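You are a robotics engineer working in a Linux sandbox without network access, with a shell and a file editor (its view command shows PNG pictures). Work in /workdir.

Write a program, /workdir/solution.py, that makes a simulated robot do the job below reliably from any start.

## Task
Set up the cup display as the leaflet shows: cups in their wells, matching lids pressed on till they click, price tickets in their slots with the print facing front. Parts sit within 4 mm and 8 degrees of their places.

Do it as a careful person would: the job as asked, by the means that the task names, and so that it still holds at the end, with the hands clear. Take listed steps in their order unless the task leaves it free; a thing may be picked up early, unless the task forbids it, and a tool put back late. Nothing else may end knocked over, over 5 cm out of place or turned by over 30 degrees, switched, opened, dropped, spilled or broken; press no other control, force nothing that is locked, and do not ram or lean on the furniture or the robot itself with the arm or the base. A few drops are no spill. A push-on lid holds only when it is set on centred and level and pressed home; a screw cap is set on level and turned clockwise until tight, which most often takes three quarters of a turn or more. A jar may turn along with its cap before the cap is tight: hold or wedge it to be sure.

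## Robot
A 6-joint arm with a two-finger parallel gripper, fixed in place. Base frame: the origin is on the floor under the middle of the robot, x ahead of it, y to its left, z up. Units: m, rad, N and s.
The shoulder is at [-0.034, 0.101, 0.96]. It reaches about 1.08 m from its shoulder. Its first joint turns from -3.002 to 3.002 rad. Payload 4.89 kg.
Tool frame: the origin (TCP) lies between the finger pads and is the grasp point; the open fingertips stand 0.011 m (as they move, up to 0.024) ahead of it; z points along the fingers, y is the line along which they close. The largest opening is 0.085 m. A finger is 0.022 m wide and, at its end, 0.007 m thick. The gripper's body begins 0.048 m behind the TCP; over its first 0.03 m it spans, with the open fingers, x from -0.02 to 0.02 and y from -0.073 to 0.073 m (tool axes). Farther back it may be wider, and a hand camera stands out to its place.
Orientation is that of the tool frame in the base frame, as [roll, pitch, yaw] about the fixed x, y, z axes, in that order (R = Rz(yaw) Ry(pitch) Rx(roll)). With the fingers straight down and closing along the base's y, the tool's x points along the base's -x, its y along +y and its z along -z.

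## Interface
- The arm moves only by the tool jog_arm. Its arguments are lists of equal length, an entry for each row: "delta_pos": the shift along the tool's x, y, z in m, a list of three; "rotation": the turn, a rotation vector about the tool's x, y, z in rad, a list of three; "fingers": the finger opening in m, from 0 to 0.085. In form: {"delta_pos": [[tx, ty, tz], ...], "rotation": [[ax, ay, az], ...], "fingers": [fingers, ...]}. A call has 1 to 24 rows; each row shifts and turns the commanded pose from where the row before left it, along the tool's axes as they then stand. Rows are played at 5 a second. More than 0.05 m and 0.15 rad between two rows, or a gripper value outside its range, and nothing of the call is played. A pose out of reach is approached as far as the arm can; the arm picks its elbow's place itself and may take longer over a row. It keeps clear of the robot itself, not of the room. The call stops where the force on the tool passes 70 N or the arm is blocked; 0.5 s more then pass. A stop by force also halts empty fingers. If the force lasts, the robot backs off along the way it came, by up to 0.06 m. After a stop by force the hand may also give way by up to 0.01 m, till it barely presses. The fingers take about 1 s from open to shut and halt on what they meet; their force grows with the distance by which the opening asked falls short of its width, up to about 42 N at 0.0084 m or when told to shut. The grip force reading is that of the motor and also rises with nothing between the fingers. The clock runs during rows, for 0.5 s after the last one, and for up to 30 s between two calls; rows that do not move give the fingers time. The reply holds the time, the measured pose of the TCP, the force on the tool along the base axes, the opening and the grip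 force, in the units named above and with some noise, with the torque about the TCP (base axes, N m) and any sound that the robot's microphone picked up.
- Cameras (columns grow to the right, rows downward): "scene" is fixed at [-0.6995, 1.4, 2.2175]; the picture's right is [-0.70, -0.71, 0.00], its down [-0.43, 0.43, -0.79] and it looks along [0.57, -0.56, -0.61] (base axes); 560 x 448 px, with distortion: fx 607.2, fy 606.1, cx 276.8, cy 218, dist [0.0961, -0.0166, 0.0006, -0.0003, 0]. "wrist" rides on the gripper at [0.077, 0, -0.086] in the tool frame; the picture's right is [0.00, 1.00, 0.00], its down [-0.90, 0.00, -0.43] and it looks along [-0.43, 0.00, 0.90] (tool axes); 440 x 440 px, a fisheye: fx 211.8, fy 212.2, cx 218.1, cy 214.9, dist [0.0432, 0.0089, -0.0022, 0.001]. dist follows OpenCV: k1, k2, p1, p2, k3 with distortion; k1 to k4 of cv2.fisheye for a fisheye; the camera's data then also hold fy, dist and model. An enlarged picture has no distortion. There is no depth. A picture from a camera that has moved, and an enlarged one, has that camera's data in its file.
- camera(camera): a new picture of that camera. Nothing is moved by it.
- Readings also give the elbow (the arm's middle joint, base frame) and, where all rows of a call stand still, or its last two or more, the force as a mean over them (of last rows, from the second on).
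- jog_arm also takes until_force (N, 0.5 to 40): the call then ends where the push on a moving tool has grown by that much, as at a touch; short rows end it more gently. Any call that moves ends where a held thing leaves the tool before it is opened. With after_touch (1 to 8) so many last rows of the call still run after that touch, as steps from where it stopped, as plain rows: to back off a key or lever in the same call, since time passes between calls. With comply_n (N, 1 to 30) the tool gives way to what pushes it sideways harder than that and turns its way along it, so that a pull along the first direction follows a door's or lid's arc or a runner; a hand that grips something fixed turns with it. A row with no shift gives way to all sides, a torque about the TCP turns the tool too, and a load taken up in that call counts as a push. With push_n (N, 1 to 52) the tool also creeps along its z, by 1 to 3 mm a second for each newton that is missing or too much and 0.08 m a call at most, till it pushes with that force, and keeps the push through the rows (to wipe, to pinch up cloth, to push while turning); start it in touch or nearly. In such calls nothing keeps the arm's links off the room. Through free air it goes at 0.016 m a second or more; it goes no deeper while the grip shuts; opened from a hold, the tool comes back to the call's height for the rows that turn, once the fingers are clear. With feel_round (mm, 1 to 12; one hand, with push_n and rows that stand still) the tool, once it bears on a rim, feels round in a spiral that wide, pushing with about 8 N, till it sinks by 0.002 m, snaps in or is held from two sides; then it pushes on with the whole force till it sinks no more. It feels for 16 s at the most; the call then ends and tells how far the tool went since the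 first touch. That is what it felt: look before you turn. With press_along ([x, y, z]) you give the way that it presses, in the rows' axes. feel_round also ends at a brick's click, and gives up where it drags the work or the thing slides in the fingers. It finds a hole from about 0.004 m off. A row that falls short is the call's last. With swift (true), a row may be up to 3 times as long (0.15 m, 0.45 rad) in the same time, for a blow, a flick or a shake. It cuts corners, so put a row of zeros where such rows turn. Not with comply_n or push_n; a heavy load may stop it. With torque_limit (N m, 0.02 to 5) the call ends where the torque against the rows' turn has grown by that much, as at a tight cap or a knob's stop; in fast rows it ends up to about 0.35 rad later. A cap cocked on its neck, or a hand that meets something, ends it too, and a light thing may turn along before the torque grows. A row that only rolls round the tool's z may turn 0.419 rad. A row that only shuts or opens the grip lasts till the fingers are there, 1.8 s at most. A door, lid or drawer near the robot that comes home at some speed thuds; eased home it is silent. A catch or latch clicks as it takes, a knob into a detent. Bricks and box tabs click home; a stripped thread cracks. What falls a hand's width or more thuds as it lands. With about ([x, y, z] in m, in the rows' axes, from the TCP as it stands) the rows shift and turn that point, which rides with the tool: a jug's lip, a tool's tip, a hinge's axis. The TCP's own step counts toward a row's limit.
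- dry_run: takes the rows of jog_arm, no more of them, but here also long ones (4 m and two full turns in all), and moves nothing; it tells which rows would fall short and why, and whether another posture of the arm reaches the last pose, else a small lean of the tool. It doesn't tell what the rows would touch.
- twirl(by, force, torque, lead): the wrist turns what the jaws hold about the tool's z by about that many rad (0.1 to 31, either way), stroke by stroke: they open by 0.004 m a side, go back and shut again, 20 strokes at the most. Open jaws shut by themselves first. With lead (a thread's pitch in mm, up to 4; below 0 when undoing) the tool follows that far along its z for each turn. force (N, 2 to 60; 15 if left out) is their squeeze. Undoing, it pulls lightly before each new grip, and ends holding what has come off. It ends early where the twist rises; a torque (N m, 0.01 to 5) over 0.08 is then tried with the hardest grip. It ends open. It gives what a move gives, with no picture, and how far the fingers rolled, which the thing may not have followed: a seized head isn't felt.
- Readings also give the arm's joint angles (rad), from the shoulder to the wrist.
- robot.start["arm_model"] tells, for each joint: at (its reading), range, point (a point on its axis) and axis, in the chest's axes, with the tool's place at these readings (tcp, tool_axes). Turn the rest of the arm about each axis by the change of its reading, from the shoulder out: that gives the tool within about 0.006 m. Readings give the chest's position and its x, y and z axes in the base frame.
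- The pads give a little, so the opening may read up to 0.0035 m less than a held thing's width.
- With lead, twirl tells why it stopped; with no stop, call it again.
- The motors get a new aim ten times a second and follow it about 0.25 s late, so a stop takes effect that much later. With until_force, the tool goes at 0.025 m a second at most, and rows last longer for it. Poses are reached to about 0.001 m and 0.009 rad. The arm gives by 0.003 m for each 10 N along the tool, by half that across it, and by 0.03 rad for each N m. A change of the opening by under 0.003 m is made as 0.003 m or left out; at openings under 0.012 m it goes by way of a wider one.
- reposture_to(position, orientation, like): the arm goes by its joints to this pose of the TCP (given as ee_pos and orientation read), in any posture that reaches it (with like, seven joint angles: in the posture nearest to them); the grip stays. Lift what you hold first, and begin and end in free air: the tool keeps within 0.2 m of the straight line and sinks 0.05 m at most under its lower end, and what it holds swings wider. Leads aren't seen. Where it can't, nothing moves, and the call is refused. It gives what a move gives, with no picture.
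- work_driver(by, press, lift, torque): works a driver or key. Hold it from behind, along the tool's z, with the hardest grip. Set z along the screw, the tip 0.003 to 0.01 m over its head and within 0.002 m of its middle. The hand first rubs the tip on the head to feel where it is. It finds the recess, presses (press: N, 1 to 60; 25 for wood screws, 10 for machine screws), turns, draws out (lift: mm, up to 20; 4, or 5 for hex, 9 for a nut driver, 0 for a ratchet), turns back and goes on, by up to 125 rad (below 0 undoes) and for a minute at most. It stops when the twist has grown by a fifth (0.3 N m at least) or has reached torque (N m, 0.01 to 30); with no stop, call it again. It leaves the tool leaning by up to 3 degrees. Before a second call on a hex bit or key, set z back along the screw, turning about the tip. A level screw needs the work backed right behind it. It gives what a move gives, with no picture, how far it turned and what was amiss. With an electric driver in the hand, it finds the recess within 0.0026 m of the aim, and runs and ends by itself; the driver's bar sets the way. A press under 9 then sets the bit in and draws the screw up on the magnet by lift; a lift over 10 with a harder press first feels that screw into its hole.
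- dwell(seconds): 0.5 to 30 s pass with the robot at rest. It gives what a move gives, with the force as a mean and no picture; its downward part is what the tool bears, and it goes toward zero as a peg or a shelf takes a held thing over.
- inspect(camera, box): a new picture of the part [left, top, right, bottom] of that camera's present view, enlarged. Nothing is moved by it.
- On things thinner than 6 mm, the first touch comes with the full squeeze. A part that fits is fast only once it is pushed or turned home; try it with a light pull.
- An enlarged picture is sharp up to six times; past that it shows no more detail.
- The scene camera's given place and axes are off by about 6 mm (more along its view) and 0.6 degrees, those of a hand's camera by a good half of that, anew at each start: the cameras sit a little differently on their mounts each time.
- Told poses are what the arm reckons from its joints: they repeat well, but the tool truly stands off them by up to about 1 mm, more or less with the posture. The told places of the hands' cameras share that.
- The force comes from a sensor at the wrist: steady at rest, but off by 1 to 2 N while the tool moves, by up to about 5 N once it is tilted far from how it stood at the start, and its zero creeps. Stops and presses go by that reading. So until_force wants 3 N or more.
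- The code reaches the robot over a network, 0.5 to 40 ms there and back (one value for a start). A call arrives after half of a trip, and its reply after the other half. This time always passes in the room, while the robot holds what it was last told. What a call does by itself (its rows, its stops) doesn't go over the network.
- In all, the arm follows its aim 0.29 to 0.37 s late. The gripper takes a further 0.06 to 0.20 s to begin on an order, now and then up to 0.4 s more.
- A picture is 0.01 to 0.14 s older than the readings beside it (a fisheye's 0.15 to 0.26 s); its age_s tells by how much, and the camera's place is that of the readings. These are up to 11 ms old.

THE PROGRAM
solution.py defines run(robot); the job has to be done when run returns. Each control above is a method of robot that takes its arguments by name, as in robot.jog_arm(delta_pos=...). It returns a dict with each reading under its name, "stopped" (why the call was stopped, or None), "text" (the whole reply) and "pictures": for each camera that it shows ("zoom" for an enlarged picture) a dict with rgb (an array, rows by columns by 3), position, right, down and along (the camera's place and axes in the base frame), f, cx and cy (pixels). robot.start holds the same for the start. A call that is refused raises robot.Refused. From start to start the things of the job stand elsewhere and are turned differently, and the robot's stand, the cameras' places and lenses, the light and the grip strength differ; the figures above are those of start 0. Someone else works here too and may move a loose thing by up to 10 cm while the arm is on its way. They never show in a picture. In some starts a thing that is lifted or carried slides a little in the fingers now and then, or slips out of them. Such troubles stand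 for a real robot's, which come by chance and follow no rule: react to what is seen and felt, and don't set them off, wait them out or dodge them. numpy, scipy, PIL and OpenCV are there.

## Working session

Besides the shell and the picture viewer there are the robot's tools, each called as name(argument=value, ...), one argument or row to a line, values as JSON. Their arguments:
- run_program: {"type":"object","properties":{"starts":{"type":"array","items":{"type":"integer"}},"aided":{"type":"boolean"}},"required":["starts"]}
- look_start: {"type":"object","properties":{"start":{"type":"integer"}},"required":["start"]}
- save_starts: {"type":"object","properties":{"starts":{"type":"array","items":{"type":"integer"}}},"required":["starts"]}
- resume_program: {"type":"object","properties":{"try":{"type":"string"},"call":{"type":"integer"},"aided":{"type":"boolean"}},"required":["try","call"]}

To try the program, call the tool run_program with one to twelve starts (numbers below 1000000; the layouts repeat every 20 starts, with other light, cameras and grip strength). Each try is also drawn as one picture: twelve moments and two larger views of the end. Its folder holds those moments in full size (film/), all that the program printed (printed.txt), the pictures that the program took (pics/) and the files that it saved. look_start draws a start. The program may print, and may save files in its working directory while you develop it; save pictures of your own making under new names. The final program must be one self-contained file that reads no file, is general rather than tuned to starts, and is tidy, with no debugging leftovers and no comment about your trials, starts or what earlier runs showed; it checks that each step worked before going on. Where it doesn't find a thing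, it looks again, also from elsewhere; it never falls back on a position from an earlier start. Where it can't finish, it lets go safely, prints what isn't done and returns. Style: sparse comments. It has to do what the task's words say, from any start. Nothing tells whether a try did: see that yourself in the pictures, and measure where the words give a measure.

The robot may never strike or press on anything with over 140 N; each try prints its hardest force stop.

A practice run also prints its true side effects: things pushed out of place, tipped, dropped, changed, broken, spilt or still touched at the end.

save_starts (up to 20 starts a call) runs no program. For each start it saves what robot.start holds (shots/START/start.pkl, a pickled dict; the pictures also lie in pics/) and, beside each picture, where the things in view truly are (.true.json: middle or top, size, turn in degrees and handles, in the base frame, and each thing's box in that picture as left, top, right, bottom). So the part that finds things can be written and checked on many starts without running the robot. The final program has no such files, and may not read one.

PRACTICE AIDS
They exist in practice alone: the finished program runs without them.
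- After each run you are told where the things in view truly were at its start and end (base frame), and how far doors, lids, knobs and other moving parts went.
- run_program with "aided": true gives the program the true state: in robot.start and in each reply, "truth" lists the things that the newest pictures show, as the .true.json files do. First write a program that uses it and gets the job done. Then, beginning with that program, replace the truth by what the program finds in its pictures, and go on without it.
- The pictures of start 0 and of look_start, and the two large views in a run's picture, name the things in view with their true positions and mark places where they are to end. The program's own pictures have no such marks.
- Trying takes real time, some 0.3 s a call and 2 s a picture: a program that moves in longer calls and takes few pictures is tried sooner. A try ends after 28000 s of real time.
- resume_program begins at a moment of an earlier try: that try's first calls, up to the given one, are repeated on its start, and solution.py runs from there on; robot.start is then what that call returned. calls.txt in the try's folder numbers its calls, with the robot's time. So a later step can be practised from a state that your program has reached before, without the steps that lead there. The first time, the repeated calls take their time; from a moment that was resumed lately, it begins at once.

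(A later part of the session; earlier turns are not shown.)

```bash
cd /workdir; cat src/d_job.py
```

```text
@dataclass
class Block:
    """An obstacle: a rounded oblong standing on the board."""
    pose: Pose
    half: tuple
    radius: float
    top: float

    def distance(self, points):
        local = abs(self.pose.inverse(points)[..., :2]) - self.half
        return np.linalg.norm(np.maximum(local, 0), axis=-1) + np.minimum(local.max(-1), 0) - self.radius


SEARCH = [(0, 0), (0, 0), (1, 0), (-1, 0), (0, 1), (0, -1), (1.4, 1.4), (-1.4, -1.4), (1.4, -1.4), (-1.4, 1.4)]


class Job:
    def __init__(self, robot):
        self.robot, self.arm = robot, Arm(robot)
        self.lens = View(robot.start["pictures"]["wrist"])
        self.camera_in_hand = self.arm.pose.inverse @ self.lens.told
        self.mount, self.wood_hue = np.zeros(6), 37.0
        self.stand = None
        self.cups, self.lids, self.tickets = ([Part(kind, i) for i in range(6)] for kind in ("cup", "lid", "ticket"))
        self.parts = self.cups + self.lids + self.tickets
        self.clutter = []
        self.held = self.in_hand = None

    @property
    def board(self):
        return USUAL_BOARD_HEIGHT if self.stand is None else self.stand.p[2]

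    def place_of(self, part):
        if part.kind == "ticket":
            return self.stand @ upright([SLOT_X, row_y(part.index), LOWER_TIER - SLOT_DEPTH + part.height / 2])
        cup = self.cups[part.index]
        if part.kind == "cup":
            return self.stand @ upright([0, row_y(part.index), UPPER_TIER - WELL_DEPTH + cup.height / 2])
        rim = cup.pose(UP * cup.height / 2)
        return Pose(np.r_[rim[:2], self.place_of(cup).p[2] + cup.height / 2 + LID_ABOVE_RIM - LID_HEIGHT / 2], self.stand.R)

    # Room to move

    def blocks(self, skip=None):
        blocks = [Block(self.stand @ upright([(a + b) / 2, 0, 0]), ((b - a) / 2, HALF_LENGTH), 0, self.board + top)
                  for a, b, top in ((FRONT, STEP_X, LOWER_TIER), (STEP_X, BACK, UPPER_TIER))]
        for part in self.parts:
            if part.pose is None or part is skip or part is self.held:
                continue
            points = part.pose(part.points)
            if part.kind != "ticket" and abs(part.pose.R[2, 2]) > 0.98:
                blocks.append(Block(upright(part.pose.p), (0, 0), part.radius, points[:, 2].max()))
            else:
                centre, size, angle = cv2.minAreaRect(points[:, :2].astype(np.float32))
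                blocks.append(Block(upright([*centre, 0], np.radians(angle)), np.array(size) / 2, 0, points[:, 2].max()))
        return blocks + self.clutter

    def clearance(self, hand, opening, blocks):
        """The least sideways room between the hand and the blocks as it comes down to this pose."""
        points = hand(hand_cloud(opening))
        near = (block for block in blocks if block.distance(hand.p) < 0.2)
        return min([0.05] + [block.distance(points[points[:, 2] < block.top + 0.003]).min(initial=1) for block in near])

    def travel(self, goal, fingers=None, rest=2):
        """Goes up, across above everything near the way, and down to the goal."""
        start = self.arm.aim
        cloud = hand_cloud(self.arm.opening if fingers is None else min(fingers, self.arm.opening))[::3]
        if self.held:
            cloud = np.vstack([cloud, self.in_hand(self.held.points)])
        way = [between(start, goal, share) for share in np.linspace(0, 1, 12)]
        hanging = max(-(cloud @ pose.R[2]).min() for pose in way)
        line = np.array([pose.p for pose in way])
        tops = [block.top for block in self.blocks() if block.distance(line).min() < 0.11] if self.stand else []
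        height = max(tops + [self.board + 0.03]) + hanging + 0.012
        if np.linalg.norm((goal.p - start.p)[:2]) < 0.004 and np.allclose(goal.R, start.R, atol=0.05):
            height = 0
        raised = [pose.shifted(UP * max(height - pose.p[2], 0)) for pose in (start, goal)]
        if fingers is not None and raised[0].p[2] > start.p[2] + 0.002:
            stop = self.arm.move(raised[0], step=0.03)
        else:
            stop = None
        stop = stop or self.arm.move(*raised, goal, fingers=fingers, rest=rest, step=0.035 if self.held else 0.045)
        if stop:
            raise Trouble(f"the way was cut short: {stop}")

    # Looking

    def view_of(self, picture):
        return View(picture, self.mount, self.arm.pose, self.arm.opening, self.wood_hue)

    def zoom(self, point, half):
        """An enlarged picture from the hand's camera, reaching this far round the point."""
        local = (self.arm.pose @ self.camera_in_hand).inverse(point)
        middle = self.lens.project_local(local)
        reach = np.arctan(half / np.linalg.norm(local)) * self.lens.focal[0] * 1.05
        middle = np.clip(middle, reach, self.lens.size - reach)
        box = np.clip(np.r_[middle - reach, middle + reach], 0, np.tile(self.lens.size, 2))
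        return self.view_of(self.robot.inspect(camera="wrist", box=[int(round(v)) for v in box])["pictures"]["zoom"])

    def look(self, point, half, yaw=0.0, distance=0.3, slant=0.4, lean=0.25, fingers=WIDE_OPEN):
        """Takes the camera this far from the point, looking along yaw and slanting from the vertical."""
        bearing = np.arctan2(point[1], point[0])
        for share in np.linspace(0, 1, 7):
            heading = yaw + share * wrap(bearing - yaw)
            axes = hand_axes(heading, lean + 0.3 * share)
            sight = hand_axes(heading, slant + 0.3 * share)[:, 2]
            hand = Pose(point - sight * distance - axes @ self.camera_in_hand.p, axes)
            if self.arm.reaches(hand):
                self.travel(hand, fingers)
                return self.zoom(point, half)
        raise Trouble("a place to look from is out of reach")

    def cover(self, view, skip=None):
        """Where the hand and the known parts stand in the picture; with a part to skip, only those before it."""
        depth = np.inf if skip is None else np.linalg.norm(skip.pose.p - view.camera.p)
        solids = [part.pose(part.points) for part in self.parts if part is not skip and part.pose is not None
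                  and np.linalg.norm(part.pose.p - view.camera.p) < depth and (part.pose.p - view.camera.p) @ view.camera.R[:, 2] > 0.05]
        return view.hand_mask | view.silhouette(*solids, grow=4)

    def find_stand(self):
        """Finds the stand in a wide picture, from one place after another."""
        wells = [cup.index for cup in self.cups if not cup.placed]
        for x, y in ((0.60, 0.05), (0.66, 0.3), (0.66, -0.2), (0.45, 0.05), (0.45, 0.4), (0.45, -0.35)):
            self.travel(Pose(np.array([x, y, self.board + 0.34]), hand_axes(0, 0.25)), WIDE_OPEN)
            view = self.view_of(self.robot.camera(camera="wrist")["pictures"]["wrist"])
            stand = spot_stand(view, self.board, wells)
            if stand is not None:
                return stand
        raise Trouble("the stand was not found")

    def tile(self, x, y):
        return self.look(self.stand([x, y, 0]), 0.19, wrap(2 * self.stand.yaw) / 2, distance=0.33)

    def survey(self):
        """Finds the stand, calibrates the hand's camera on it, and finds the parts round it."""
        self.stand = self.find_stand()
        front = wrap(2 * self.stand.yaw) / 2
        tiles = [self.tile(-0.06, y) for y in (-0.32, 0, 0.32)]
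        views = [self.look(self.stand([-0.02, y, UPPER_TIER]), 0.11, front + side * np.pi / 2, 0.24, 0.3 + lean, lean)
                 for y, side, lean in ((0.1, 1, 0.3), (-0.08, 1, 0.0), (-0.1, -1, 0.3), (0.08, -1, 0.0))]
        self.stand, self.mount, support = fit_stand(views + tiles[1:2], self.stand, self.mount, (14, 9, 5, 3, 2), True)
        if support < 0.45:
            raise Trouble("the hand's camera could not be calibrated on the stand")
        wood = tiles[1].sample(tiles[1].rgb, tiles[1].project(self.stand(corners([FRONT - 0.02], np.linspace(-0.15, 0.15, 30), [0]))))
        hue = cv2.cvtColor(np.median(wood, 0)[None, None] / 255, cv2.COLOR_RGB2HSV)[0, 0, 0]
        self.wood_hue = float(np.clip(hue, 30, 44))
        tiles = [View(tile.picture, self.mount, tile.hand, tile.opening, self.wood_hue) for tile in tiles]
        for part in self.parts:
            self.recognise(part, tiles)
        for tile in tiles:
            self.note_clutter(tile)

    def strays(self, view, index, skip=None):
        """The blobs of a colour that no known part accounts for."""
        known = [part.pose(part.points) for part in self.parts if part is not skip and part.pose is not None
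                 and (part.pose.p - view.camera.p) @ view.camera.R[:, 2] > 0.04
                 and (part.index == index or abs(wrap(np.radians(HUES[part.index] - HUES[index]))) < 0.6)]
        scale = view.scale(view.on_level(view.size / 2, self.board))
        covered = view.silhouette(*known, grow=int(scale * 0.003) + 1)
        return [blob for blob in view.blobs(index, 50e-6 * scale ** 2) if (blob & ~covered).sum() > 0.3 * blob.sum()]

    def note_clutter(self, view):
        """Coloured things that are no known part become obstacles."""
        self.clutter = [block for block in self.clutter
                        if not view.inside(view.project(block.pose.p), block.radius * view.scale(block.pose.p))]
        for index in range(6):
            for blob in self.strays(view, index):
                points = view.on_level(cv2.findNonZero(blob)[:, 0].astype(float), self.board + 0.03)
                centre, radius = cv2.minEnclosingCircle(points[:, :2].astype(np.float32))
                if 0.012 < radius < 0.06 and blob.sum() > 3e-4 * view.scale(points[0]) ** 2:
                    self.clutter.append(Block(upright([*centre, self.board + 0.03]), (0, 0), radius + 0.008, self.board + 0.062))

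    def resting_poses(self, part):
        if part.kind == "ticket":
            return [upright(UP * (self.board + RACK_FLOOR + part.height / 2), self.stand.yaw + a)
                    for a in np.radians(np.arange(-90, 90, 10))]
        return [upright(UP * (self.board + part.height / 2))]

    def recognise(self, part, views, least=0.5):
        """Looks for the part among the stray blobs of its colour."""
        part.floor = self.board + RACK_TOP if part.kind == "ticket" else -np.inf
        best, best_score = None, least
        for view in views:
            for blob in self.strays(view, part.index, part):
                reach = blob_extent(blob)
                middle = np.array(cv2.minEnclosingCircle(cv2.findNonZero(blob))[0])
                poses = [centred_on(view, part, Pose(view.on_level(middle, pose.p[2]), pose.R), reach)
                         for pose in self.resting_poses(part)]
                costs = misfit(view, part, poses, reach)
                if costs.min() > 1.3:
                    continue
                pixels = np.clip(0.003 * view.scale(poses[0].p), 3, 10)
                fit = fit_outline(part, poses[costs.argmin()], [view], (0.005, 0.005, 0.0004, 0.002, 0.002, 0.1),
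                                  reaches=(pixels, pixels * 0.7, 2.5, 2, 2))
                score = fit.support + 0.35 - 0.7 * misfit(view, part, [fit.pose], reach)[0]
                if score > best_score and fit.shown > 0.25:
                    best, best_score = (fit, view), score
        if best is None:
            return False
        part.pose = best[0].pose
        if part.kind == "ticket":
            self.read_print(part, best[1])
        return True

    def read_print(self, part, view):
        """Turns a ticket's frame so that its print is on the -x side, where the view shows one of its faces."""
        eye = unit(part.pose.inverse(view.camera.p))
        if abs(eye[0]) > 0.2:
            face = part.pose(corners([np.sign(eye[0]) * TICKET[0] / 2], np.linspace(-0.016, 0.016, 15),
                                     np.linspace(0.001, 0.013, 7)))
            printed = (view.sample((view.labels != part.index).astype(np.uint8), view.project(face)) > 0).mean() > 0.4
            if printed != (eye[0] < 0):
                part.pose = part.pose @ upright(np.zeros(3), np.pi)

    def search(self, part):
        """Looks for a part that is not where it was: first round its last place, then all over the table."""
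        spots = [(-0.06, y) for y in (-0.32, 0, 0.32)] + [(x, y) for x in (0.12, -0.2) for y in (-0.45, -0.15, 0.15, 0.45)]
        if part.pose is not None:
            last = self.stand.inverse(part.pose.p)[:2]
            spots = [last] + sorted(spots, key=lambda spot: np.linalg.norm(spot - last))
        for spot in spots:
            try:
                view = self.tile(*spot)
            except Trouble:
                continue
            found = self.recognise(part, [view])
            self.note_clutter(view)
            if found:
                return
        part.pose = None
        raise Trouble("it was not found")

    def check_stand(self, view):
        """Makes sure that the stand is still where it was."""
        wells = [cup.index for cup in self.cups if not cup.placed]
        local, at, normals, found = match_stand(view, self.stand, 5, wells, self.cover(view))
        errors = abs(((view.project(self.stand(local)) - at) * normals).sum(1)) / view.scale(self.stand(local.mean(0)))
        return len(local) < 12 or (found & (errors < 0.0008)).mean() > 0.4

    # Picking

    def grasp_at(self, part, yaw, lean):
        """The hand's pose for taking an upright part."""
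        axes = hand_axes(yaw, lean)
        depth = {"cup": 0.017, "lid": LID_HEIGHT - 0.002, "ticket": 0.008}[part.kind]
        depth = (depth - 0.009 * abs(np.sin(lean)) * (part.kind == "lid")) / np.cos(lean)
        return Pose(part.pose(UP * part.height / 2) - axes[:, 2] * (tip_reach(part.width) - depth), axes)

    def plan_grasp(self, part):
        """The grasp with room round the fingers that needs the least turning and leaning."""
        blocks, wanted = self.blocks(part), wrap(self.stand.yaw - np.pi / 2)
        if part.kind == "ticket":
            yaws = [wrap(part.pose.yaw + side * np.pi / 2) for side in (-1, 1)]
        else:
            yaws = wrap(wanted + np.radians(np.arange(0, 360, 10)))
        best, best_cost = None, np.inf
        for lean in (0, 0.1, 0.2, 0.3, 0.45):
            for yaw in yaws:
                hand = self.grasp_at(part, yaw, lean)
                cost = 0.3 * abs(wrap(yaw - wanted)) + 5 * lean + 0.3 * (abs(yaw) > 1.8)
                if cost < best_cost and self.arm.reaches(hand) and self.arm.reaches(hand.shifted(UP * 0.075)):
                    room = self.clearance(hand, part.width + 0.014, blocks)
                    cost += 150 * max(0.01 - room, 0) + 1000 * max(0.002 - room, 0)
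                    if cost < best_cost:
                        best, best_cost = (yaw, lean), cost
        if best is None:
            raise Trouble("it is out of reach")
        return best

    def confirm(self, part, view):
        """Measures a resting part in a close view; says whether it is there."""
        spread = (0.004, 0.004, 0.0004, 0.002, 0.002, 0.002)
        axes = np.eye(3)
        if part.kind == "ticket":
            spread, axes = (0.003, 0.003, 0.0004, 0.003, 0.05, 0.05), part.pose.R
        fit = fit_outline(part, part.pose, [view], spread, axes, hidden=[self.cover(view, part)], reaches=(9, 6, 4, 2.5, 2))
        if fit.support > 0.5 and self.coloured(part, fit.pose, view):
            part.pose = fit.pose
            return True
        return False

    def coloured(self, part, pose, view):
        """Whether the picture has the part's colour where the part would be."""
        points = pose(part.points)
        points[:, 2] = np.maximum(points[:, 2], part.floor)
        shape = (view.silhouette(points) & ~view.hand_mask) > 0
        return shape.sum() > 30 and view.region(part.index)[shape].mean() > 0.35

    def pick(self, part):
        spare = 0.012 if part.kind == "ticket" else 0.014
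        for _ in range(5):
            if part.pose is None:
                self.search(part)
            plan = self.plan_grasp(part)
            hand = self.grasp_at(part, *plan)
            rise = 0.075 if part.kind == "lid" else 0.045
            self.travel(hand.shifted(UP * rise), part.width + 0.03)
            view = self.zoom(part.pose.p, 0.045 if part.kind == "ticket" else 0.075)
            if not (self.confirm(part, view) or self.recognise(part, [view]) and self.confirm(part, view)):
                self.search(part)
                continue
            if part.kind != "ticket":
                self.note_clutter(view)
            moved = np.linalg.norm(self.grasp_at(part, *plan).p - hand.p) > 0.006
            if part.kind == "ticket":
                plan = self.plan_grasp(part)
            hand = self.grasp_at(part, *plan)
            if moved or self.clearance(hand, part.width + spare, self.blocks(part)) < 0.003 \
                    and not np.allclose(self.plan_grasp(part), plan):
                continue
            self.arm.move(hand.shifted(UP * (rise - 0.015)), fingers=part.width + spare, step=0.01)
            if self.arm.move(hand, step=0.005, until_force=5):
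                self.arm.move(self.arm.aim.shifted(UP * rise))
                continue
            if np.linalg.norm(self.arm.pose.p - hand.p) > 0.0009:
                self.arm.move(hand, rest=1)
            self.arm.grip(max(part.width - 0.008, 0), rows=4)
            if abs(self.arm.opening - part.width) < (0.001 if part.kind == "ticket" else 0.003):
                self.take_up(part)
                return
            self.arm.grip(part.width + spare)
            self.arm.move(self.arm.aim.shifted(UP * rise))
        raise Trouble("it could not be taken")

    def take_up(self, part):
        """Notes how the part lies in the hand, centred and squared between the fingers."""
        relative = self.arm.pose.inverse @ part.pose
        axis = unit(relative.R[:, 2] * [1, 0, 1])
        side = np.array([0, np.sign(relative.R[1, 0]) if part.kind == "ticket" else 1.0, 0])
        self.held, part.floor = part, -np.inf
        self.in_hand = Pose(relative.p * [1, 0, 1], np.stack([side, np.cross(axis, side), axis], 1))

    # Placing

    def hand_for(self, pose):
        return pose @ self.in_hand.inverse

    def weigh_grip(self):
        """Measures how the held part lies in the hand now."""
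        part, hand = self.held, self.arm.pose
        part.pose = hand @ self.in_hand
        if abs(self.arm.opening - part.width) > (0.0012 if part.kind == "ticket" else 0.005):
            raise Trouble("it has left the fingers")
        view = self.zoom(part.pose.p, 0.05)
        hidden = [view.hand_mask]
        if part.kind == "ticket":
            gap = part.pose(corners((-0.0012, 0.0012), (-0.05, 0.05), (-0.02, 0.03)))
            hidden = [view.hand_mask & ~view.silhouette(gap)]
        fit = fit_outline(part, part.pose, [view], (0.001, 0.0007, 0.0007, 0.01, 0.015, 0.005), hand.R, hidden=hidden)
        loose = fit_outline(part, part.pose, [view], (0.005, 0.0007, 0.005, 0.02, 0.2, 0.005), hand.R, hidden=hidden,
                            reaches=(16, 12, 8, 5, 3, 2, 2))
        if loose.support > fit.support + 0.08:
            fit = loose
        if fit.support > 0.4:
            self.in_hand, part.pose = hand.inverse @ fit.pose, fit.pose
        return view

    def sink(self, goal, depth, force):
        """Lowers the held part from this far above its place; gives how far short of it the part stopped."""
        if self.arm.move_exactly(self.hand_for(goal.shifted(UP * depth))):
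            raise Trouble("it has left the fingers")
        self.arm.feel(-UP * (depth + 0.003), force)
        return (self.arm.pose @ self.in_hand).p[2] - goal.p[2]

    def let_go(self, rise=0.04):
        part = self.held
        part.pose = self.arm.pose @ self.in_hand
        self.arm.grip(part.width + (0.0045 if part.kind == "ticket" else 0.012))
        self.held = None
        self.arm.move(self.arm.aim.shifted(UP * rise), step=0.012, rest=2)

    def insert(self, part):
        goal = self.place_of(part)
        depth, force, scale, slack = {"cup": (WELL_DEPTH, 3, (0.0012, 0.0012), 0.002),
                                      "lid": (LID_HEIGHT - LID_ABOVE_RIM, 3, (0.001, 0.001), 0.002),
                                      "ticket": (SLOT_DEPTH, 4, (0.0005, 0.0008), 0.003)}[part.kind]
        self.travel(self.hand_for(goal.shifted(UP * (depth + 0.014))))
        for offset in SEARCH:
            view = self.weigh_grip()
            if not self.check_stand(view):
                raise Trouble("the stand has moved")
            aim = goal.shifted(self.stand.R @ np.r_[np.multiply(offset, scale), 0])
            if self.sink(aim, depth + 0.003, force) < slack:
                break
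            self.arm.move(self.hand_for(goal.shifted(UP * (depth + 0.008))), step=0.01, rest=2)
        else:
            raise Trouble("it does not go in")
        self.arm.sounds.clear()
        if part.kind == "lid":
            before = self.arm.aim
            self.arm.feel(-UP * 0.006, 14, step=0.001)
            self.arm.move(before.shifted(-UP * 0.001), rest=1, free=False)
        self.let_go()

    def seated(self, part, view):
        """Whether the picture shows the part in its place."""
        goal = self.place_of(part)
        part.floor = self.board + {"cup": UPPER_TIER, "lid": 0, "ticket": LOWER_TIER}[part.kind]
        part.pose = goal
        spread = (0.001, 0.001, 0.001, 0.01, 0.05, 0.02) if part.kind == "ticket" else (0.002, 0.002, 0.001, 0.02, 0.02, 0.002)
        fit = fit_outline(part, goal, [view], spread, goal.R, hidden=[self.cover(view, part)], reaches=(10, 7, 4, 2.5, 2))
        error = goal.twist_to(fit.pose)
        good = (fit.support > 0.45 and self.coloured(part, fit.pose, view) and np.linalg.norm(error[:3]) < 0.003
                and np.linalg.norm(error[3:]) < np.radians(6))
        if good:
            part.pose = fit.pose
        return good

    def install(self, part):
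        self.pick(part)
        self.insert(part)
        part.placed = self.seated(part, self.zoom(self.place_of(part).p, 0.045))
        if part.kind == "lid" and not any(word in sound for sound in self.arm.sounds for word in ("snap", "click")):
            print(part.name, "no snap")
        if not part.placed:
            raise Trouble("it does not sit in its place")

    def work(self):
        self.survey()
        for group in (self.cups, self.lids, self.tickets):
            for part in reversed(group):
                for _ in range(2):
                    try:
                        self.install(part)
                        break
                    except Trouble as trouble:
                        print(f"{part.name}: {trouble}")
                        if self.held:
                            self.let_go()
                        self.tile(*self.stand.inverse(part.pose.p)[:2] if part.pose else (0, 0))
        self.travel(Pose(self.stand([-0.15, 0, 0.25]), hand_axes(0)), WIDE_OPEN)


def run(robot):
    job = Job(robot)
    job.work()
    missing = [part.name for part in job.parts if not part.placed]
    print("Not done: " + ", ".join(missing) if missing else "The display is set up.")
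```

run_program(
  starts=[1,2],
)

```text
start 1: the program ran to its end; ended at 456 s after 297 calls; force stops 0; side effects: none; picture: runs/008_start1/film.png
truly, at the start (base frame, m): yellow cup middle [0.636, 0.472, 0.749], turned 77.0 degrees; red cup middle [0.57, 0.407, 0.752], turned -90.0 degrees; green cup middle [0.74, 0.407, 0.754], turned -90.0 degrees; orange cup middle [0.57, 0.49, 0.757], turned -90.0 degrees; blue cup middle [0.74, 0.49, 0.76], turned -90.0 degrees; purple cup middle [0.655, 0.407, 0.762], turned -90.0 degrees; yellow price ticket middle [0.567, 0.165, 0.752], turned -90.0 degrees; red price ticket middle [0.567, 0.034, 0.752], turned -90.0 degrees; green price ticket middle [0.567, 0.295, 0.752], turned -90.0 degrees; orange price ticket middle [0.567, -0.031, 0.752], turned -90.0 degrees; blue price ticket middle [0.567, 0.099, 0.752], turned -90.0 degrees; purple price ticket middle [0.567, 0.23, 0.752], turned -90.0 degrees; yellow lid middle [0.565, -0.228, 0.737], turned -90.0 degrees; red lid middle [0.739, -0.228, 0.737], turned -90.0 degrees; green lid middle [0.652, -0.143, 0.737], turned -90.0 degrees; orange lid middle [0.739, -0.143, 0.737], turned -90.0 degrees
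truly, at the end (base frame, m): yellow cup middle [0.722, 0.303, 0.771], turned 76.0 degrees; red cup middle [0.721, 0.234, 0.774], turned -90.0 degrees; green cup middle [0.721, 0.166, 0.776], turned -85.0 degrees; orange cup middle [0.722, 0.099, 0.779], turned -90.0 degrees; blue cup middle [0.72, 0.03, 0.782], turned -85.0 degrees; purple cup middle [0.722, -0.038, 0.784], turned -90.0 degrees; yellow price ticket middle [0.598, 0.179, 0.733], turned -91.0 degrees; red price ticket middle [0.651, 0.234, 0.755], turned -90.0 degrees; green price ticket middle [0.651, 0.167, 0.755], turned -90.0 degrees; orange price ticket middle [0.651, 0.099, 0.755], turned -90.0 degrees; blue price ticket middle [0.651, 0.031, 0.755], turned -90.0 degrees; purple price ticket middle [0.651, -0.037, 0.755], turned -90.0 degrees; yellow lid middle [0.722, 0.303, 0.788], turned -90.0 degrees; red lid middle [0.721, 0.234, 0.792], turned -70.0 degrees; green lid middle [0.721, 0.166, 0.797], turned -90.0 degrees; orange lid middle [0.722, 0.099, 0.804], turned -150.0 degrees
] confirm blue ticket True sup 1.00 [567.44  98.99 753.34] [ 0.1 -0.  -0.1]
  [207 321s] pick blue ticket w 0.0021 f 15 yaw -90 in_hand [-0.38  0.   33.95] [127.2 127.2   0.1]
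  [209 324s] weigh_grip w 0.0021 sup [0.87, 0.87] change [-0.47  0.16  0.23] [ 0.1  0.3 -0. ]
  [211 327s] sink short -0.5 off [ 0.27 -0.51] F [0.1, -0.3, 1.3]
  [214 330s] seated blue ticket True sup 1.00 [ 0.35  0.34 -0.35] [ 0.1 -0.  -0.1]
  [217 334s] confirm orange ticket False sup 0.42 [567.36 -23.75 753.54] [ 0.   0.3 -0.4]
  [217 334s] confirm orange ticket True sup 1.00 [567.34 -31.72 753.33] [ 0.   0.2 -0.2]
  [219 335s] confirm orange ticket True sup 1.00 [567.37 -31.64 753.17] [ 0.1  0.  -0.2]
  [222 340s] pick orange ticket w 0.0021 f 15 yaw -90 in_hand [-0.21 -0.   33.32] [127.2 127.2   0.2]
  [224 343s] weigh_grip w 0.0021 sup [0.88, 0.88] change [-0.54  0.22  0.65] [0.3 0.3 0. ]
  [226 347s] sink short -1.0 off [-0.05 -0.  ] F [0.3, -0.3, 0.6]
  [229 350s] seated orange ticket True sup 1.00 [ 0.16  0.39 -0.26] [ 0.  -0.1  0.1]
  [232 354s] confirm green ticket True sup 1.00 [567.78 294.58 753.4 ] [ 0.  -0.1 -0.1]
  [235 359s] pick green ticket w 0.0021 f 15 yaw -90 in_hand [-0.08  0.   33.9 ] [127.2 127.2   0.1]
  [237 362s] weigh_grip w 0.0021 sup [0.87, 0.86] change [-0.31  0.32  0.66] [ 0.3  0.3 -0. ]
  [239 365s] sink short -0.7 off [0.23 0.06] F [0.2, -0.5, 0.7]
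  [242 369s] seated green ticket True sup 1.00 [-0.25  0.35 -0.41] [0.1 0.  0. ]
  [245 373s] confirm red ticket True sup 1.00 [567.45  33.42 753.34] [ 0.1  0.  -0.1]
  [248 378s] pick red ticket w 0.0021 f 15 yaw -90 in_hand [ 0.19  0.   33.95] [-127.2 -127.2    0.2]
  [250 382s] weigh_grip w 0.0021 sup [0.88, 0.89] change [-0.58  0.6   0.43] [0.2 0.4 0. ]
  [254 387s] sink short -0.8 off [ 0.38 -0.72] F [0.6, 0.0, 0.9]
  [257 391s] seated red ticket True sup 1.00 [ 0.1   0.33 -0.55] [ 0.2 -0.1  0.1]
  [260 395s] confirm yellow ticket True sup 1.00 [567.68 164.12 753.34] [ 0.1  0.1 -0.1]
  [263 400s] pick yellow ticket w 0.0021 f 15 yaw -90 in_hand [ 0.32 -0.   33.86] [-127.3 -127.3    0.1]
   ! 264 401.6 [0.6214, 0.2513, 0.8662] stopped in row 7: the held thing left the tool; the commanded pose is now the measured one None
yellow ticket: the way was cut short: stopped in row 7: the held thing left the tool; the commanded pose is now the measured one
  [270 413s] confirm yellow ticket False sup 0.00 [621.28 251.48 832.34] [-0.2  0.2  0.1]
yellow ticket: it was not found
Not done: yellow ticket
cpu 8.6 s

start 2: the program ran to its end; ended at 438 s after 279 calls; force stops 0; side effects: none; picture: runs/008_start2/film.png
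truly, at the start (base frame, m): yellow cup middle [0.705, 0.54, 0.749], turned -90.0 degrees; red cup middle [0.606, 0.475, 0.752], turned -46.0 degrees; green cup middle [0.79, 0.457, 0.754], turned -90.0 degrees; orange cup middle [0.62, 0.54, 0.757], turned -90.0 degrees; blue cup middle [0.79, 0.54, 0.76], turned -90.0 degrees; purple cup middle [0.705, 0.457, 0.762], turned -90.0 degrees; yellow price ticket middle [0.617, 0.215, 0.752], turned -90.0 degrees; red price ticket middle [0.617, 0.084, 0.752], turned -90.0 degrees; green price ticket middle [0.617, 0.345, 0.752], turned -90.0 degrees; orange price ticket middle [0.617, 0.019, 0.752], turned -90.0 degrees; blue price ticket middle [0.617, 0.149, 0.752], turned -90.0 degrees; purple price ticket middle [0.617, 0.28, 0.752], turned -90.0 degrees; yellow lid middle [0.615, -0.178, 0.737], turned -90.0 degrees; red lid middle [0.789, -0.178, 0.737], turned -90.0 degrees; green lid middle [0.702, -0.093, 0.737], turned -90.0 degrees; orange lid middle [0.789, -0.093, 0.737], turned -90.0 degrees
truly, at the end (base frame, m): yellow cup middle [0.771, 0.353, 0.771], turned -90.0 degrees; red cup middle [0.77, 0.283, 0.774], turned -45.0 degrees; green cup middle [0.77, 0.216, 0.776], turned -90.0 degrees; orange cup middle [0.77, 0.148, 0.779], turned -90.0 degrees; blue cup middle [0.771, 0.081, 0.782], turned -150.0 degrees; purple cup middle [0.772, 0.012, 0.784], turned -90.0 degrees; yellow price ticket middle [0.701, 0.351, 0.755], turned -90.0 degrees; red price ticket middle [0.701, 0.284, 0.755], turned -90.0 degrees; green price ticket middle [0.701, 0.216, 0.755], turned -90.0 degrees; orange price ticket middle [0.701, 0.148, 0.755], turned -90.0 degrees; blue price ticket middle [0.701, 0.081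, 0.755], turned -90.0 degrees; purple price ticket middle [0.701, 0.013, 0.755], turned -90.0 degrees; yellow lid middle [0.771, 0.353, 0.788], turned -141.0 degrees; red lid middle [0.77, 0.283, 0.792], turned -70.0 degrees; green lid middle [0.77, 0.216, 0.797], turned -90.0 degrees; orange lid middle [0.77, 0.148, 0.803], turned -150.0 degrees
 313s] weigh_grip w 0.0020 sup [0.33, 0.45] change [-0.06  0.54  0.74] [-1.7  0.2  0. ]
  [199 316s] sink short -1.0 off [ 0.49 -0.09] F [-0.1, -0.5, 1.3]
  [202 319s] seated purple ticket True sup 0.50 [ 0.09 -0.   -0.33] [ 0.1  1.3 -1.2]
  [205 323s] confirm blue ticket True sup 0.94 [617.4  149.15 753.35] [0.1 0.1 0.1]
  [208 328s] pick blue ticket w 0.0020 f 27 yaw -90 in_hand [ 0.53 -0.   34.25] [-127.2 -127.2    0.2]
  [210 331s] weigh_grip w 0.0020 sup [0.93, 0.5] change [-1.04  0.77  0.14] [0.6 0.2 0. ]
  [212 335s] sink short -0.9 off [ 0.1  -0.47] F [-0.1, -0.2, 0.8]
  [215 338s] seated blue ticket True sup 1.00 [ 0.14  0.49 -0.52] [ 0.1 -0.1  0. ]
  [218 342s] confirm orange ticket True sup 0.83 [617.26  18.34 753.39] [ 0.   0.2 -0.1]
  [222 348s] pick orange ticket w 0.0020 f 26 yaw -90 in_hand [ 0.47 -0.   33.51] [127.2 127.2   0.1]
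  [224 352s] weigh_grip w 0.0020 sup [0.93, 0.93] change [-0.26  0.93  0.17] [0.2 0.5 0. ]
  [228 357s] sink short -0.5 off [ 0.56 -0.79] F [0.0, -0.2, 0.7]
  [231 361s] seated orange ticket True sup 1.00 [ 0.01 -0.1  -0.21] [ 0.2  0.  -0.1]
  [238 373s] search green ticket [617.53 345.16 753.54] [ 0.  -0.   0.2]
  [240 377s] confirm green ticket True sup 0.85 [617.66 344.81 753.35] [ 0.1  0.1 -0. ]
  [243 382s] pick green ticket w 0.0020 f 26 yaw -90 in_hand [ 0.35 -0.   34.35] [-127.1 -127.1    0.3]
  [245 385s] weigh_grip w 0.0020 sup [0.7, 0.77] change [-0.29  0.45  0.67] [-0.2  0.1  0.1]
  [247 389s] sink short -1.3 off [0.56 0.  ] F [-0.6, -0.2, 0.6]
  [250 393s] seated green ticket True sup 1.00 [ 0.31  0.25 -0.54] [ 0.2 -0.   0.3]
  [253 396s] confirm red ticket True sup 1.00 [617.62  83.61 753.32] [0.1 0.1 0.1]
  [256 402s] pick red ticket w 0.0020 f 26 yaw -90 in_hand [ 0.51  0.   33.58] [-127.3 -127.3    0.1]
  [258 405s] weigh_grip w 0.0020 sup [0.31, 0.92] change [-0.47  0.97  0.3 ] [0.4 0.2 0. ]
  [260 409s] sink short -0.4 off [ 0.43 -0.01] F [0.0, -0.4, 1.0]
  [263 412s] seated red ticket True sup 1.00 [ 0.17  0.46 -0.44] [ 0.1  0.  -0.1]
  [266 416s] confirm yellow ticket True sup 0.95 [617.71 214.22 753.38] [0.  0.1 0.1]
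  [270 422s] pick yellow ticket w 0.0020 f 26 yaw -90 in_hand [ 0.49  0.   33.22] [-127.2 -127.2    0.2]
  [272 425s] weigh_grip w 0.0020 sup [0.89, 0.89] change [-0.13  0.57  0.65] [ 0.5  0.4 -0. ]
  [274 428s] sink short -0.9 off [-0.05 -0.24] F [0.0, -0.6, 1.5]
  [277 432s] seated yellow ticket True sup 1.00 [ 0.08 -0.03 -0.26] [ 0.2 -0.   0.1]
The display is set up.
cpu 7.6 s
```

```bash
cd /workdir; cat runs/008_start1/printed.txt; ls runs/008_start1 runs/008_start1/film
```

```text
  [17 24s] survey [721.63 131.85 733.55] [ 0.   0.  -0.1] mount [-0.32 -0.55 -0.67  3.24 -0.13  8.94] hue 37.6
yc:[637 472] rc:[571 407] gc:[740 407] oc:[571 490] bc:[741 490] pc:[656 407] yl:[ 566 -228] rl:[ 740 -228] gl:[ 653 -143] ol:[ 740 -143] bl:[ 566 -143] pl:[ 653 -228] yt:[568 165] rt:[568  34] gt:[568 296] ot:[567 -25] bt:[568 100] pt:[568 230] clutter [([809.0, -178.0], 33), ([865.0, -457.0], 54), ([822.0, -177.0], 25), ([801.0, -177.0], 36), ([492.0, -280.0], 23), ([493.0, -321.0], 21), ([807.0, -161.0], 38)]
  [19 28s] confirm purple cup True sup 0.86 [655.56 406.8  763.78] [0.  0.  0.1]
  [22 33s] pick purple cup w 0.0536 f 20 yaw -90 in_hand [ 0.43 -0.   32.92] [127.2 127.2   0.1]
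  [24 37s] weigh_grip w 0.0536 sup [0.79, 0.79] change [-0.28  0.57 -0.64] [-0.1 -0.2 -0. ]
  [26 40s] sink short 0.8 off [ 0.45 -0.26] F [0.2, -0.1, 0.3]
  [29 44s] seated purple cup True sup 0.79 [ 0.47 -0.67  0.53] [ 0.6 -0.  -0. ]
  [31 48s] confirm blue cup True sup 0.88 [740.89 488.93 761.36] [ 0.   0.  -1.8]
  [34 53s] pick blue cup w 0.0508 f 20 yaw -90 in_hand [ 0.09 -0.   31.04] [-127.1 -127.1    0.3]
  [36 58s] weigh_grip w 0.0504 sup [0.57, 0.77] change [ 0.74 -0.74 -1.83] [ 2.5  0.6 -0. ]
  [40 63s] sink short 0.9 off [-0.42 -0.19] F [0.5, -0.1, 0.8]
  [43 67s] seated blue cup True sup 0.81 [-0.67 -0.79  0.45] [0.7 0.1 0. ]
  [45 70s] confirm orange cup True sup 0.81 [570.8  489.56 758.88] [ 0.  -0.  -0.3]
  [48 75s] pick orange cup w 0.0476 f 20 yaw -90 in_hand [-0.26  0.   28.82] [127.2 127.2   0.2]
  [50 80s] weigh_grip w 0.0476 sup [0.76, 0.76] change [0.52 0.23 0.02] [-0.2 -0.2 -0. ]
  [54 86s] sink short 0.3 off [0.12 0.96] F [0.3, 0.2, 0.6]
  [57 89s] seated orange cup True sup 0.80 [0.35 0.21 0.09] [0.2 0.1 0. ]
  [59 92s] confirm green cup True sup 0.86 [740.84 406.45 755.81] [ 0.   0.  -0.6]
  [62 97s] pick green cup w 0.0437 f 20 yaw -90 in_hand [ 0.15  0.   27.09] [-127.3 -127.3    0. ]
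  [64 101s] weigh_grip w 0.0437 sup [0.6, 0.79] change [ 0.24 -0.73 -1.81] [ 2.2  0.3 -0. ]
  [66 104s] sink short 0.8 off [ 0.01 -0.14] F [0.1, -0.1, 0.6]
  [69 108s] seated green cup True sup 0.83 [-0.15 -0.63  0.08] [ 0.6 -0.3 -0. ]
  [71 111s] confirm red cup True sup 0.88 [570.89 406.26 753.31] [ 0.  -0.   0.1]
  [74 116s] pick red cup w 0.0395 f 20 yaw -90 in_hand [ 0.16  0.   24.69] [-127.3 -127.3    0. ]
  [76 119s] weigh_grip w 0.0395 sup [0.78, 0.8] change [ 1.2   0.68 -0.41] [-0.3 -0.3 -0. ]
  [79 124s] sink short 0.7 off [ 0.24 -0.19] F [0.5, 0.5, 0.6]
  [82 127s] seated red cup True sup 0.81 [ 0.28 -1.36  0.36] [ 0.3 -0.2 -0. ]
  [84 130s] confirm yellow cup True sup 0.76 [636.72 471.72 750.74] [-0.  -0.   0.2]
  [87 135s] pick yellow cup w 0.0357 f 20 yaw -91 in_hand [ 0.31 -0.   22.96] [127.3 127.3   0. ]
  [89 138s] weigh_grip w 0.0357 sup [0.82, 0.82] change [ 0.4   0.56 -0.61] [-0.2 -0.6 -0. ]
  [92 142s] sink short 0.4 off [0.49 0.49] F [0.4, -0.1, 0.8]
  [95 146s] seated yellow cup True sup 0.83 [0.54 0.09 0.09] [-0.1 -0.2 -0. ]
  [98 152s] confirm purple lid True sup 1.00 [ 652.11 -228.95  737.83] [-0.  -0.   0.1]
  [101 158s] pick purple lid w 0.0595 f 20 yaw -90 in_hand [-0.11 -0.   16.37] [-127.2 -127.2    0.1]
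  [103 160s] weigh_grip w 0.0595 sup [0.98, 0.99] change [ 0.07  0.25 -0.1 ] [ 0.  -0.5 -0. ]
  [105 164s] sink short 0.2 off [0.32 0.13] F [0.4, 0.0, 1.3]
  [110 170s] seated purple lid True sup 0.99 [ 0.56  0.04 -0.07] [-0.3  0.  -0. ]
purple lid no snap
  [112 172s] confirm blue lid True sup 0.97 [ 565.36 -143.82  737.58] [ 0. -0.  0.]
  [116 180s] pick blue lid w 0.0563 f 20 yaw -90 in_hand [ 0.14  0.   16.62] [-127.2 -127.2    0.3]
  [118 183s] weigh_grip w 0.0563 sup [0.98, 0.98] change [0.2  0.41 0.15] [ 0.  -0.5  0. ]
  [122 189s] sink short -0.4 off [-0.52  0.07] F [0.5, -0.4, 1.2]
   ! 123 190.6 [0.7211, 0.0286, 0.8247] None snap
  [127 195s] seated blue lid True sup 0.97 [-0.25 -0.16 -1.09] [-0.5 -0.  -0. ]
  [129 198s] confirm orange lid True sup 1.00 [ 740.22 -143.59  737.84] [-0.  -0.  -0.1]
  [132 204s] pick orange lid w 0.0532 f 20 yaw -30 in_hand [-0.07  0.   17.86] [127.2 127.2   0.1]
  [134 208s] weigh_grip w 0.0532 sup [0.96, 0.96] change [1.03 0.45 0.18] [ 0.1 -0.7  0. ]
  [138 213s] sink short -0.7 off [-0.07  0.49] F [0.7, -0.5, 1.2]
  [143 220s] seated orange lid True sup 0.99 [ 0.67  0.37 -0.69] [-0.5 -0.1  0. ]
orange lid no snap
  [145 222s] confirm green lid True sup 0.96 [ 652.5  -143.83  737.71] [-0.  0. -0.]
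  [148 228s] pick green lid w 0.0497 f 21 yaw -90 in_hand [-0.41 -0.   18.79] [127.2 127.2   0.3]
  [150 232s] weigh_grip w 0.0497 sup [0.98, 0.98] change [-0.06  0.5  -0.19] [ 0.  -0.5 -0. ]
  [154 238s] sink short -0.3 off [ 0.64 -0.73] F [0.1, -0.6, 1.3]
   ! 155 239.6 [0.7219, 0.1648, 0.8156] None snap
  [159 244s] seated green lid True sup 0.96 [-0.31  0.22 -1.64] [-0.5 -0.1 -0. ]
  [161 247s] confirm red lid True sup 0.93 [ 739.25 -228.81  737.62] [0. 0. 0.]
  [164 253s] pick red lid w 0.0455 f 20 yaw -110 in_hand [ 0.08  0.   18.88] [127.2 127.2   0.1]
  [166 258s] weigh_grip w 0.0455 sup [0.98, 0.98] change [ 0.01  0.45 -0.16] [-0.1 -0.6 -0. ]
  [169 262s] sink short -0.4 off [0.13 0.28] F [0.4, -0.4, 1.4]
   ! 170 264.1 [0.7222, 0.2317, 0.8109] None snap
  [174 268s] seated red lid True sup 0.98 [-0.24  0.75 -1.54] [-0.5 -0.1  0. ]
  [176 272s] confirm yellow lid True sup 1.00 [ 565.19 -228.53  737.66] [-0.  -0.   0.4]
  [179 278s] pick yellow lid w 0.0423 f 21 yaw -90 in_hand [-0.39 -0.   19.54] [-127.2 -127.2    0.1]
  [181 284s] weigh_grip w 0.0423 sup [0.98, 0.98] change [-0.11  0.35 -0.36] [ 0.  -0.8 -0. ]
  [184 288s] sink short -0.1 off [-0.09  0.03] F [0.5, 0.0, 1.8]
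  [189 294s] seated yellow lid True sup 1.00 [ 0.04  0.63 -0.66] [-0.5 -0.2  0. ]
yellow lid no snap
  [191 296s] confirm purple ticket True sup 1.00 [567.71 229.43 753.4 ] [ 0.   0.2 -0.2]
  [194 302s] pick purple ticket w 0.0021 f 15 yaw -90 in_hand [ 0.16 -0.   34.1 ] [127.2 127.2   0.1]
  [196 305s] weigh_grip w 0.0021 sup [0.89, 0.88] change [-0.28  0.27  0.59] [ 0.3  0.3 -0. ]
  [198 309s] sink short -0.9 off [ 0.41 -0.32] F [0.6, 0.1, 1.0]
  [201 312s] seated purple ticket True sup 0.97 [ 0.35  0.23 -0.5 ] [0.2 0.1 0.1]
  [204 316s] confirm blue ticket True sup 1.00 [567.44  98.99 753.34] [ 0.1 -0.  -0.1]
  [207 321s] pick blue ticket w 0.0021 f 15 yaw -90 in_hand [-0.38  0.   33.95] [127.2 127.2   0.1]
  [209 324s] weigh_grip w 0.0021 sup [0.87, 0.87] change [-0.47  0.16  0.23] [ 0.1  0.3 -0. ]
  [211 327s] sink short -0.5 off [ 0.27 -0.51] F [0.1, -0.3, 1.3]
  [214 330s] seated blue ticket True sup 1.00 [ 0.35  0.34 -0.35] [ 0.1 -0.  -0.1]
  [217 334s] confirm orange ticket False sup 0.42 [567.36 -23.75 753.54] [ 0.   0.3 -0.4]
  [217 334s] confirm orange ticket True sup 1.00 [567.34 -31.72 753.33] [ 0.   0.2 -0.2]
  [219 335s] confirm orange ticket True sup 1.00 [567.37 -31.64 753.17] [ 0.1  0.  -0.2]
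  [222 340s] pick orange ticket w 0.0021 f 15 yaw -90 in_hand [-0.21 -0.   33.32] [127.2 127.2   0.2]
  [224 343s] weigh_grip w 0.0021 sup [0.88, 0.88] change [-0.54  0.22  0.65] [0.3 0.3 0. ]
  [226 347s] sink short -1.0 off [-0.05 -0.  ] F [0.3, -0.3, 0.6]
  [229 350s] seated orange ticket True sup 1.00 [ 0.16  0.39 -0.26] [ 0.  -0.1  0.1]
  [232 354s] confirm green ticket True sup 1.00 [567.78 294.58 753.4 ] [ 0.  -0.1 -0.1]
  [235 359s] pick green ticket w 0.0021 f 15 yaw -90 in_hand [-0.08  0.   33.9 ] [127.2 127.2   0.1]
  [237 362s] weigh_grip w 0.0021 sup [0.87, 0.86] change [-0.31  0.32  0.66] [ 0.3  0.3 -0. ]
  [239 365s] sink short -0.7 off [0.23 0.06] F [0.2, -0.5, 0.7]
  [242 369s] seated green ticket True sup 1.00 [-0.25  0.35 -0.41] [0.1 0.  0. ]
  [245 373s] confirm red ticket True sup 1.00 [567.45  33.42 753.34] [ 0.1  0.  -0.1]
  [248 378s] pick red ticket w 0.0021 f 15 yaw -90 in_hand [ 0.19  0.   33.95] [-127.2 -127.2    0.2]
  [250 382s] weigh_grip w 0.0021 sup [0.88, 0.89] change [-0.58  0.6   0.43] [0.2 0.4 0. ]
  [254 387s] sink short -0.8 off [ 0.38 -0.72] F [0.6, 0.0, 0.9]
  [257 391s] seated red ticket True sup 1.00 [ 0.1   0.33 -0.55] [ 0.2 -0.1  0.1]
  [260 395s] confirm yellow ticket True sup 1.00 [567.68 164.12 753.34] [ 0.1  0.1 -0.1]
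  [263 400s] pick yellow ticket w 0.0021 f 15 yaw -90 in_hand [ 0.32 -0.   33.86] [-127.3 -127.3    0.1]
   ! 264 401.6 [0.6214, 0.2513, 0.8662] stopped in row 7: the held thing left the tool; the commanded pose is now the measured one None
yellow ticket: the way was cut short: stopped in row 7: the held thing left the tool; the commanded pose is now the measured one
  [270 413s] confirm yellow ticket False sup 0.00 [621.28 251.48 832.34] [-0.2  0.2  0.1]
yellow ticket: it was not found
Not done: yellow ticket
cpu 8.6 s
runs/008_start1:
calls.txt
film
film.png
pics
printed.txt
rec.pkl
solution.py

runs/008_start1/film:
00_0s.png
01_28s.png
02_48s.png
03_80s.png
04_104s.png
05_135s.png
06_160s.png
07_202s.png
08_253s.png
09_316s.png
10_373s.png
11_456s.png
```

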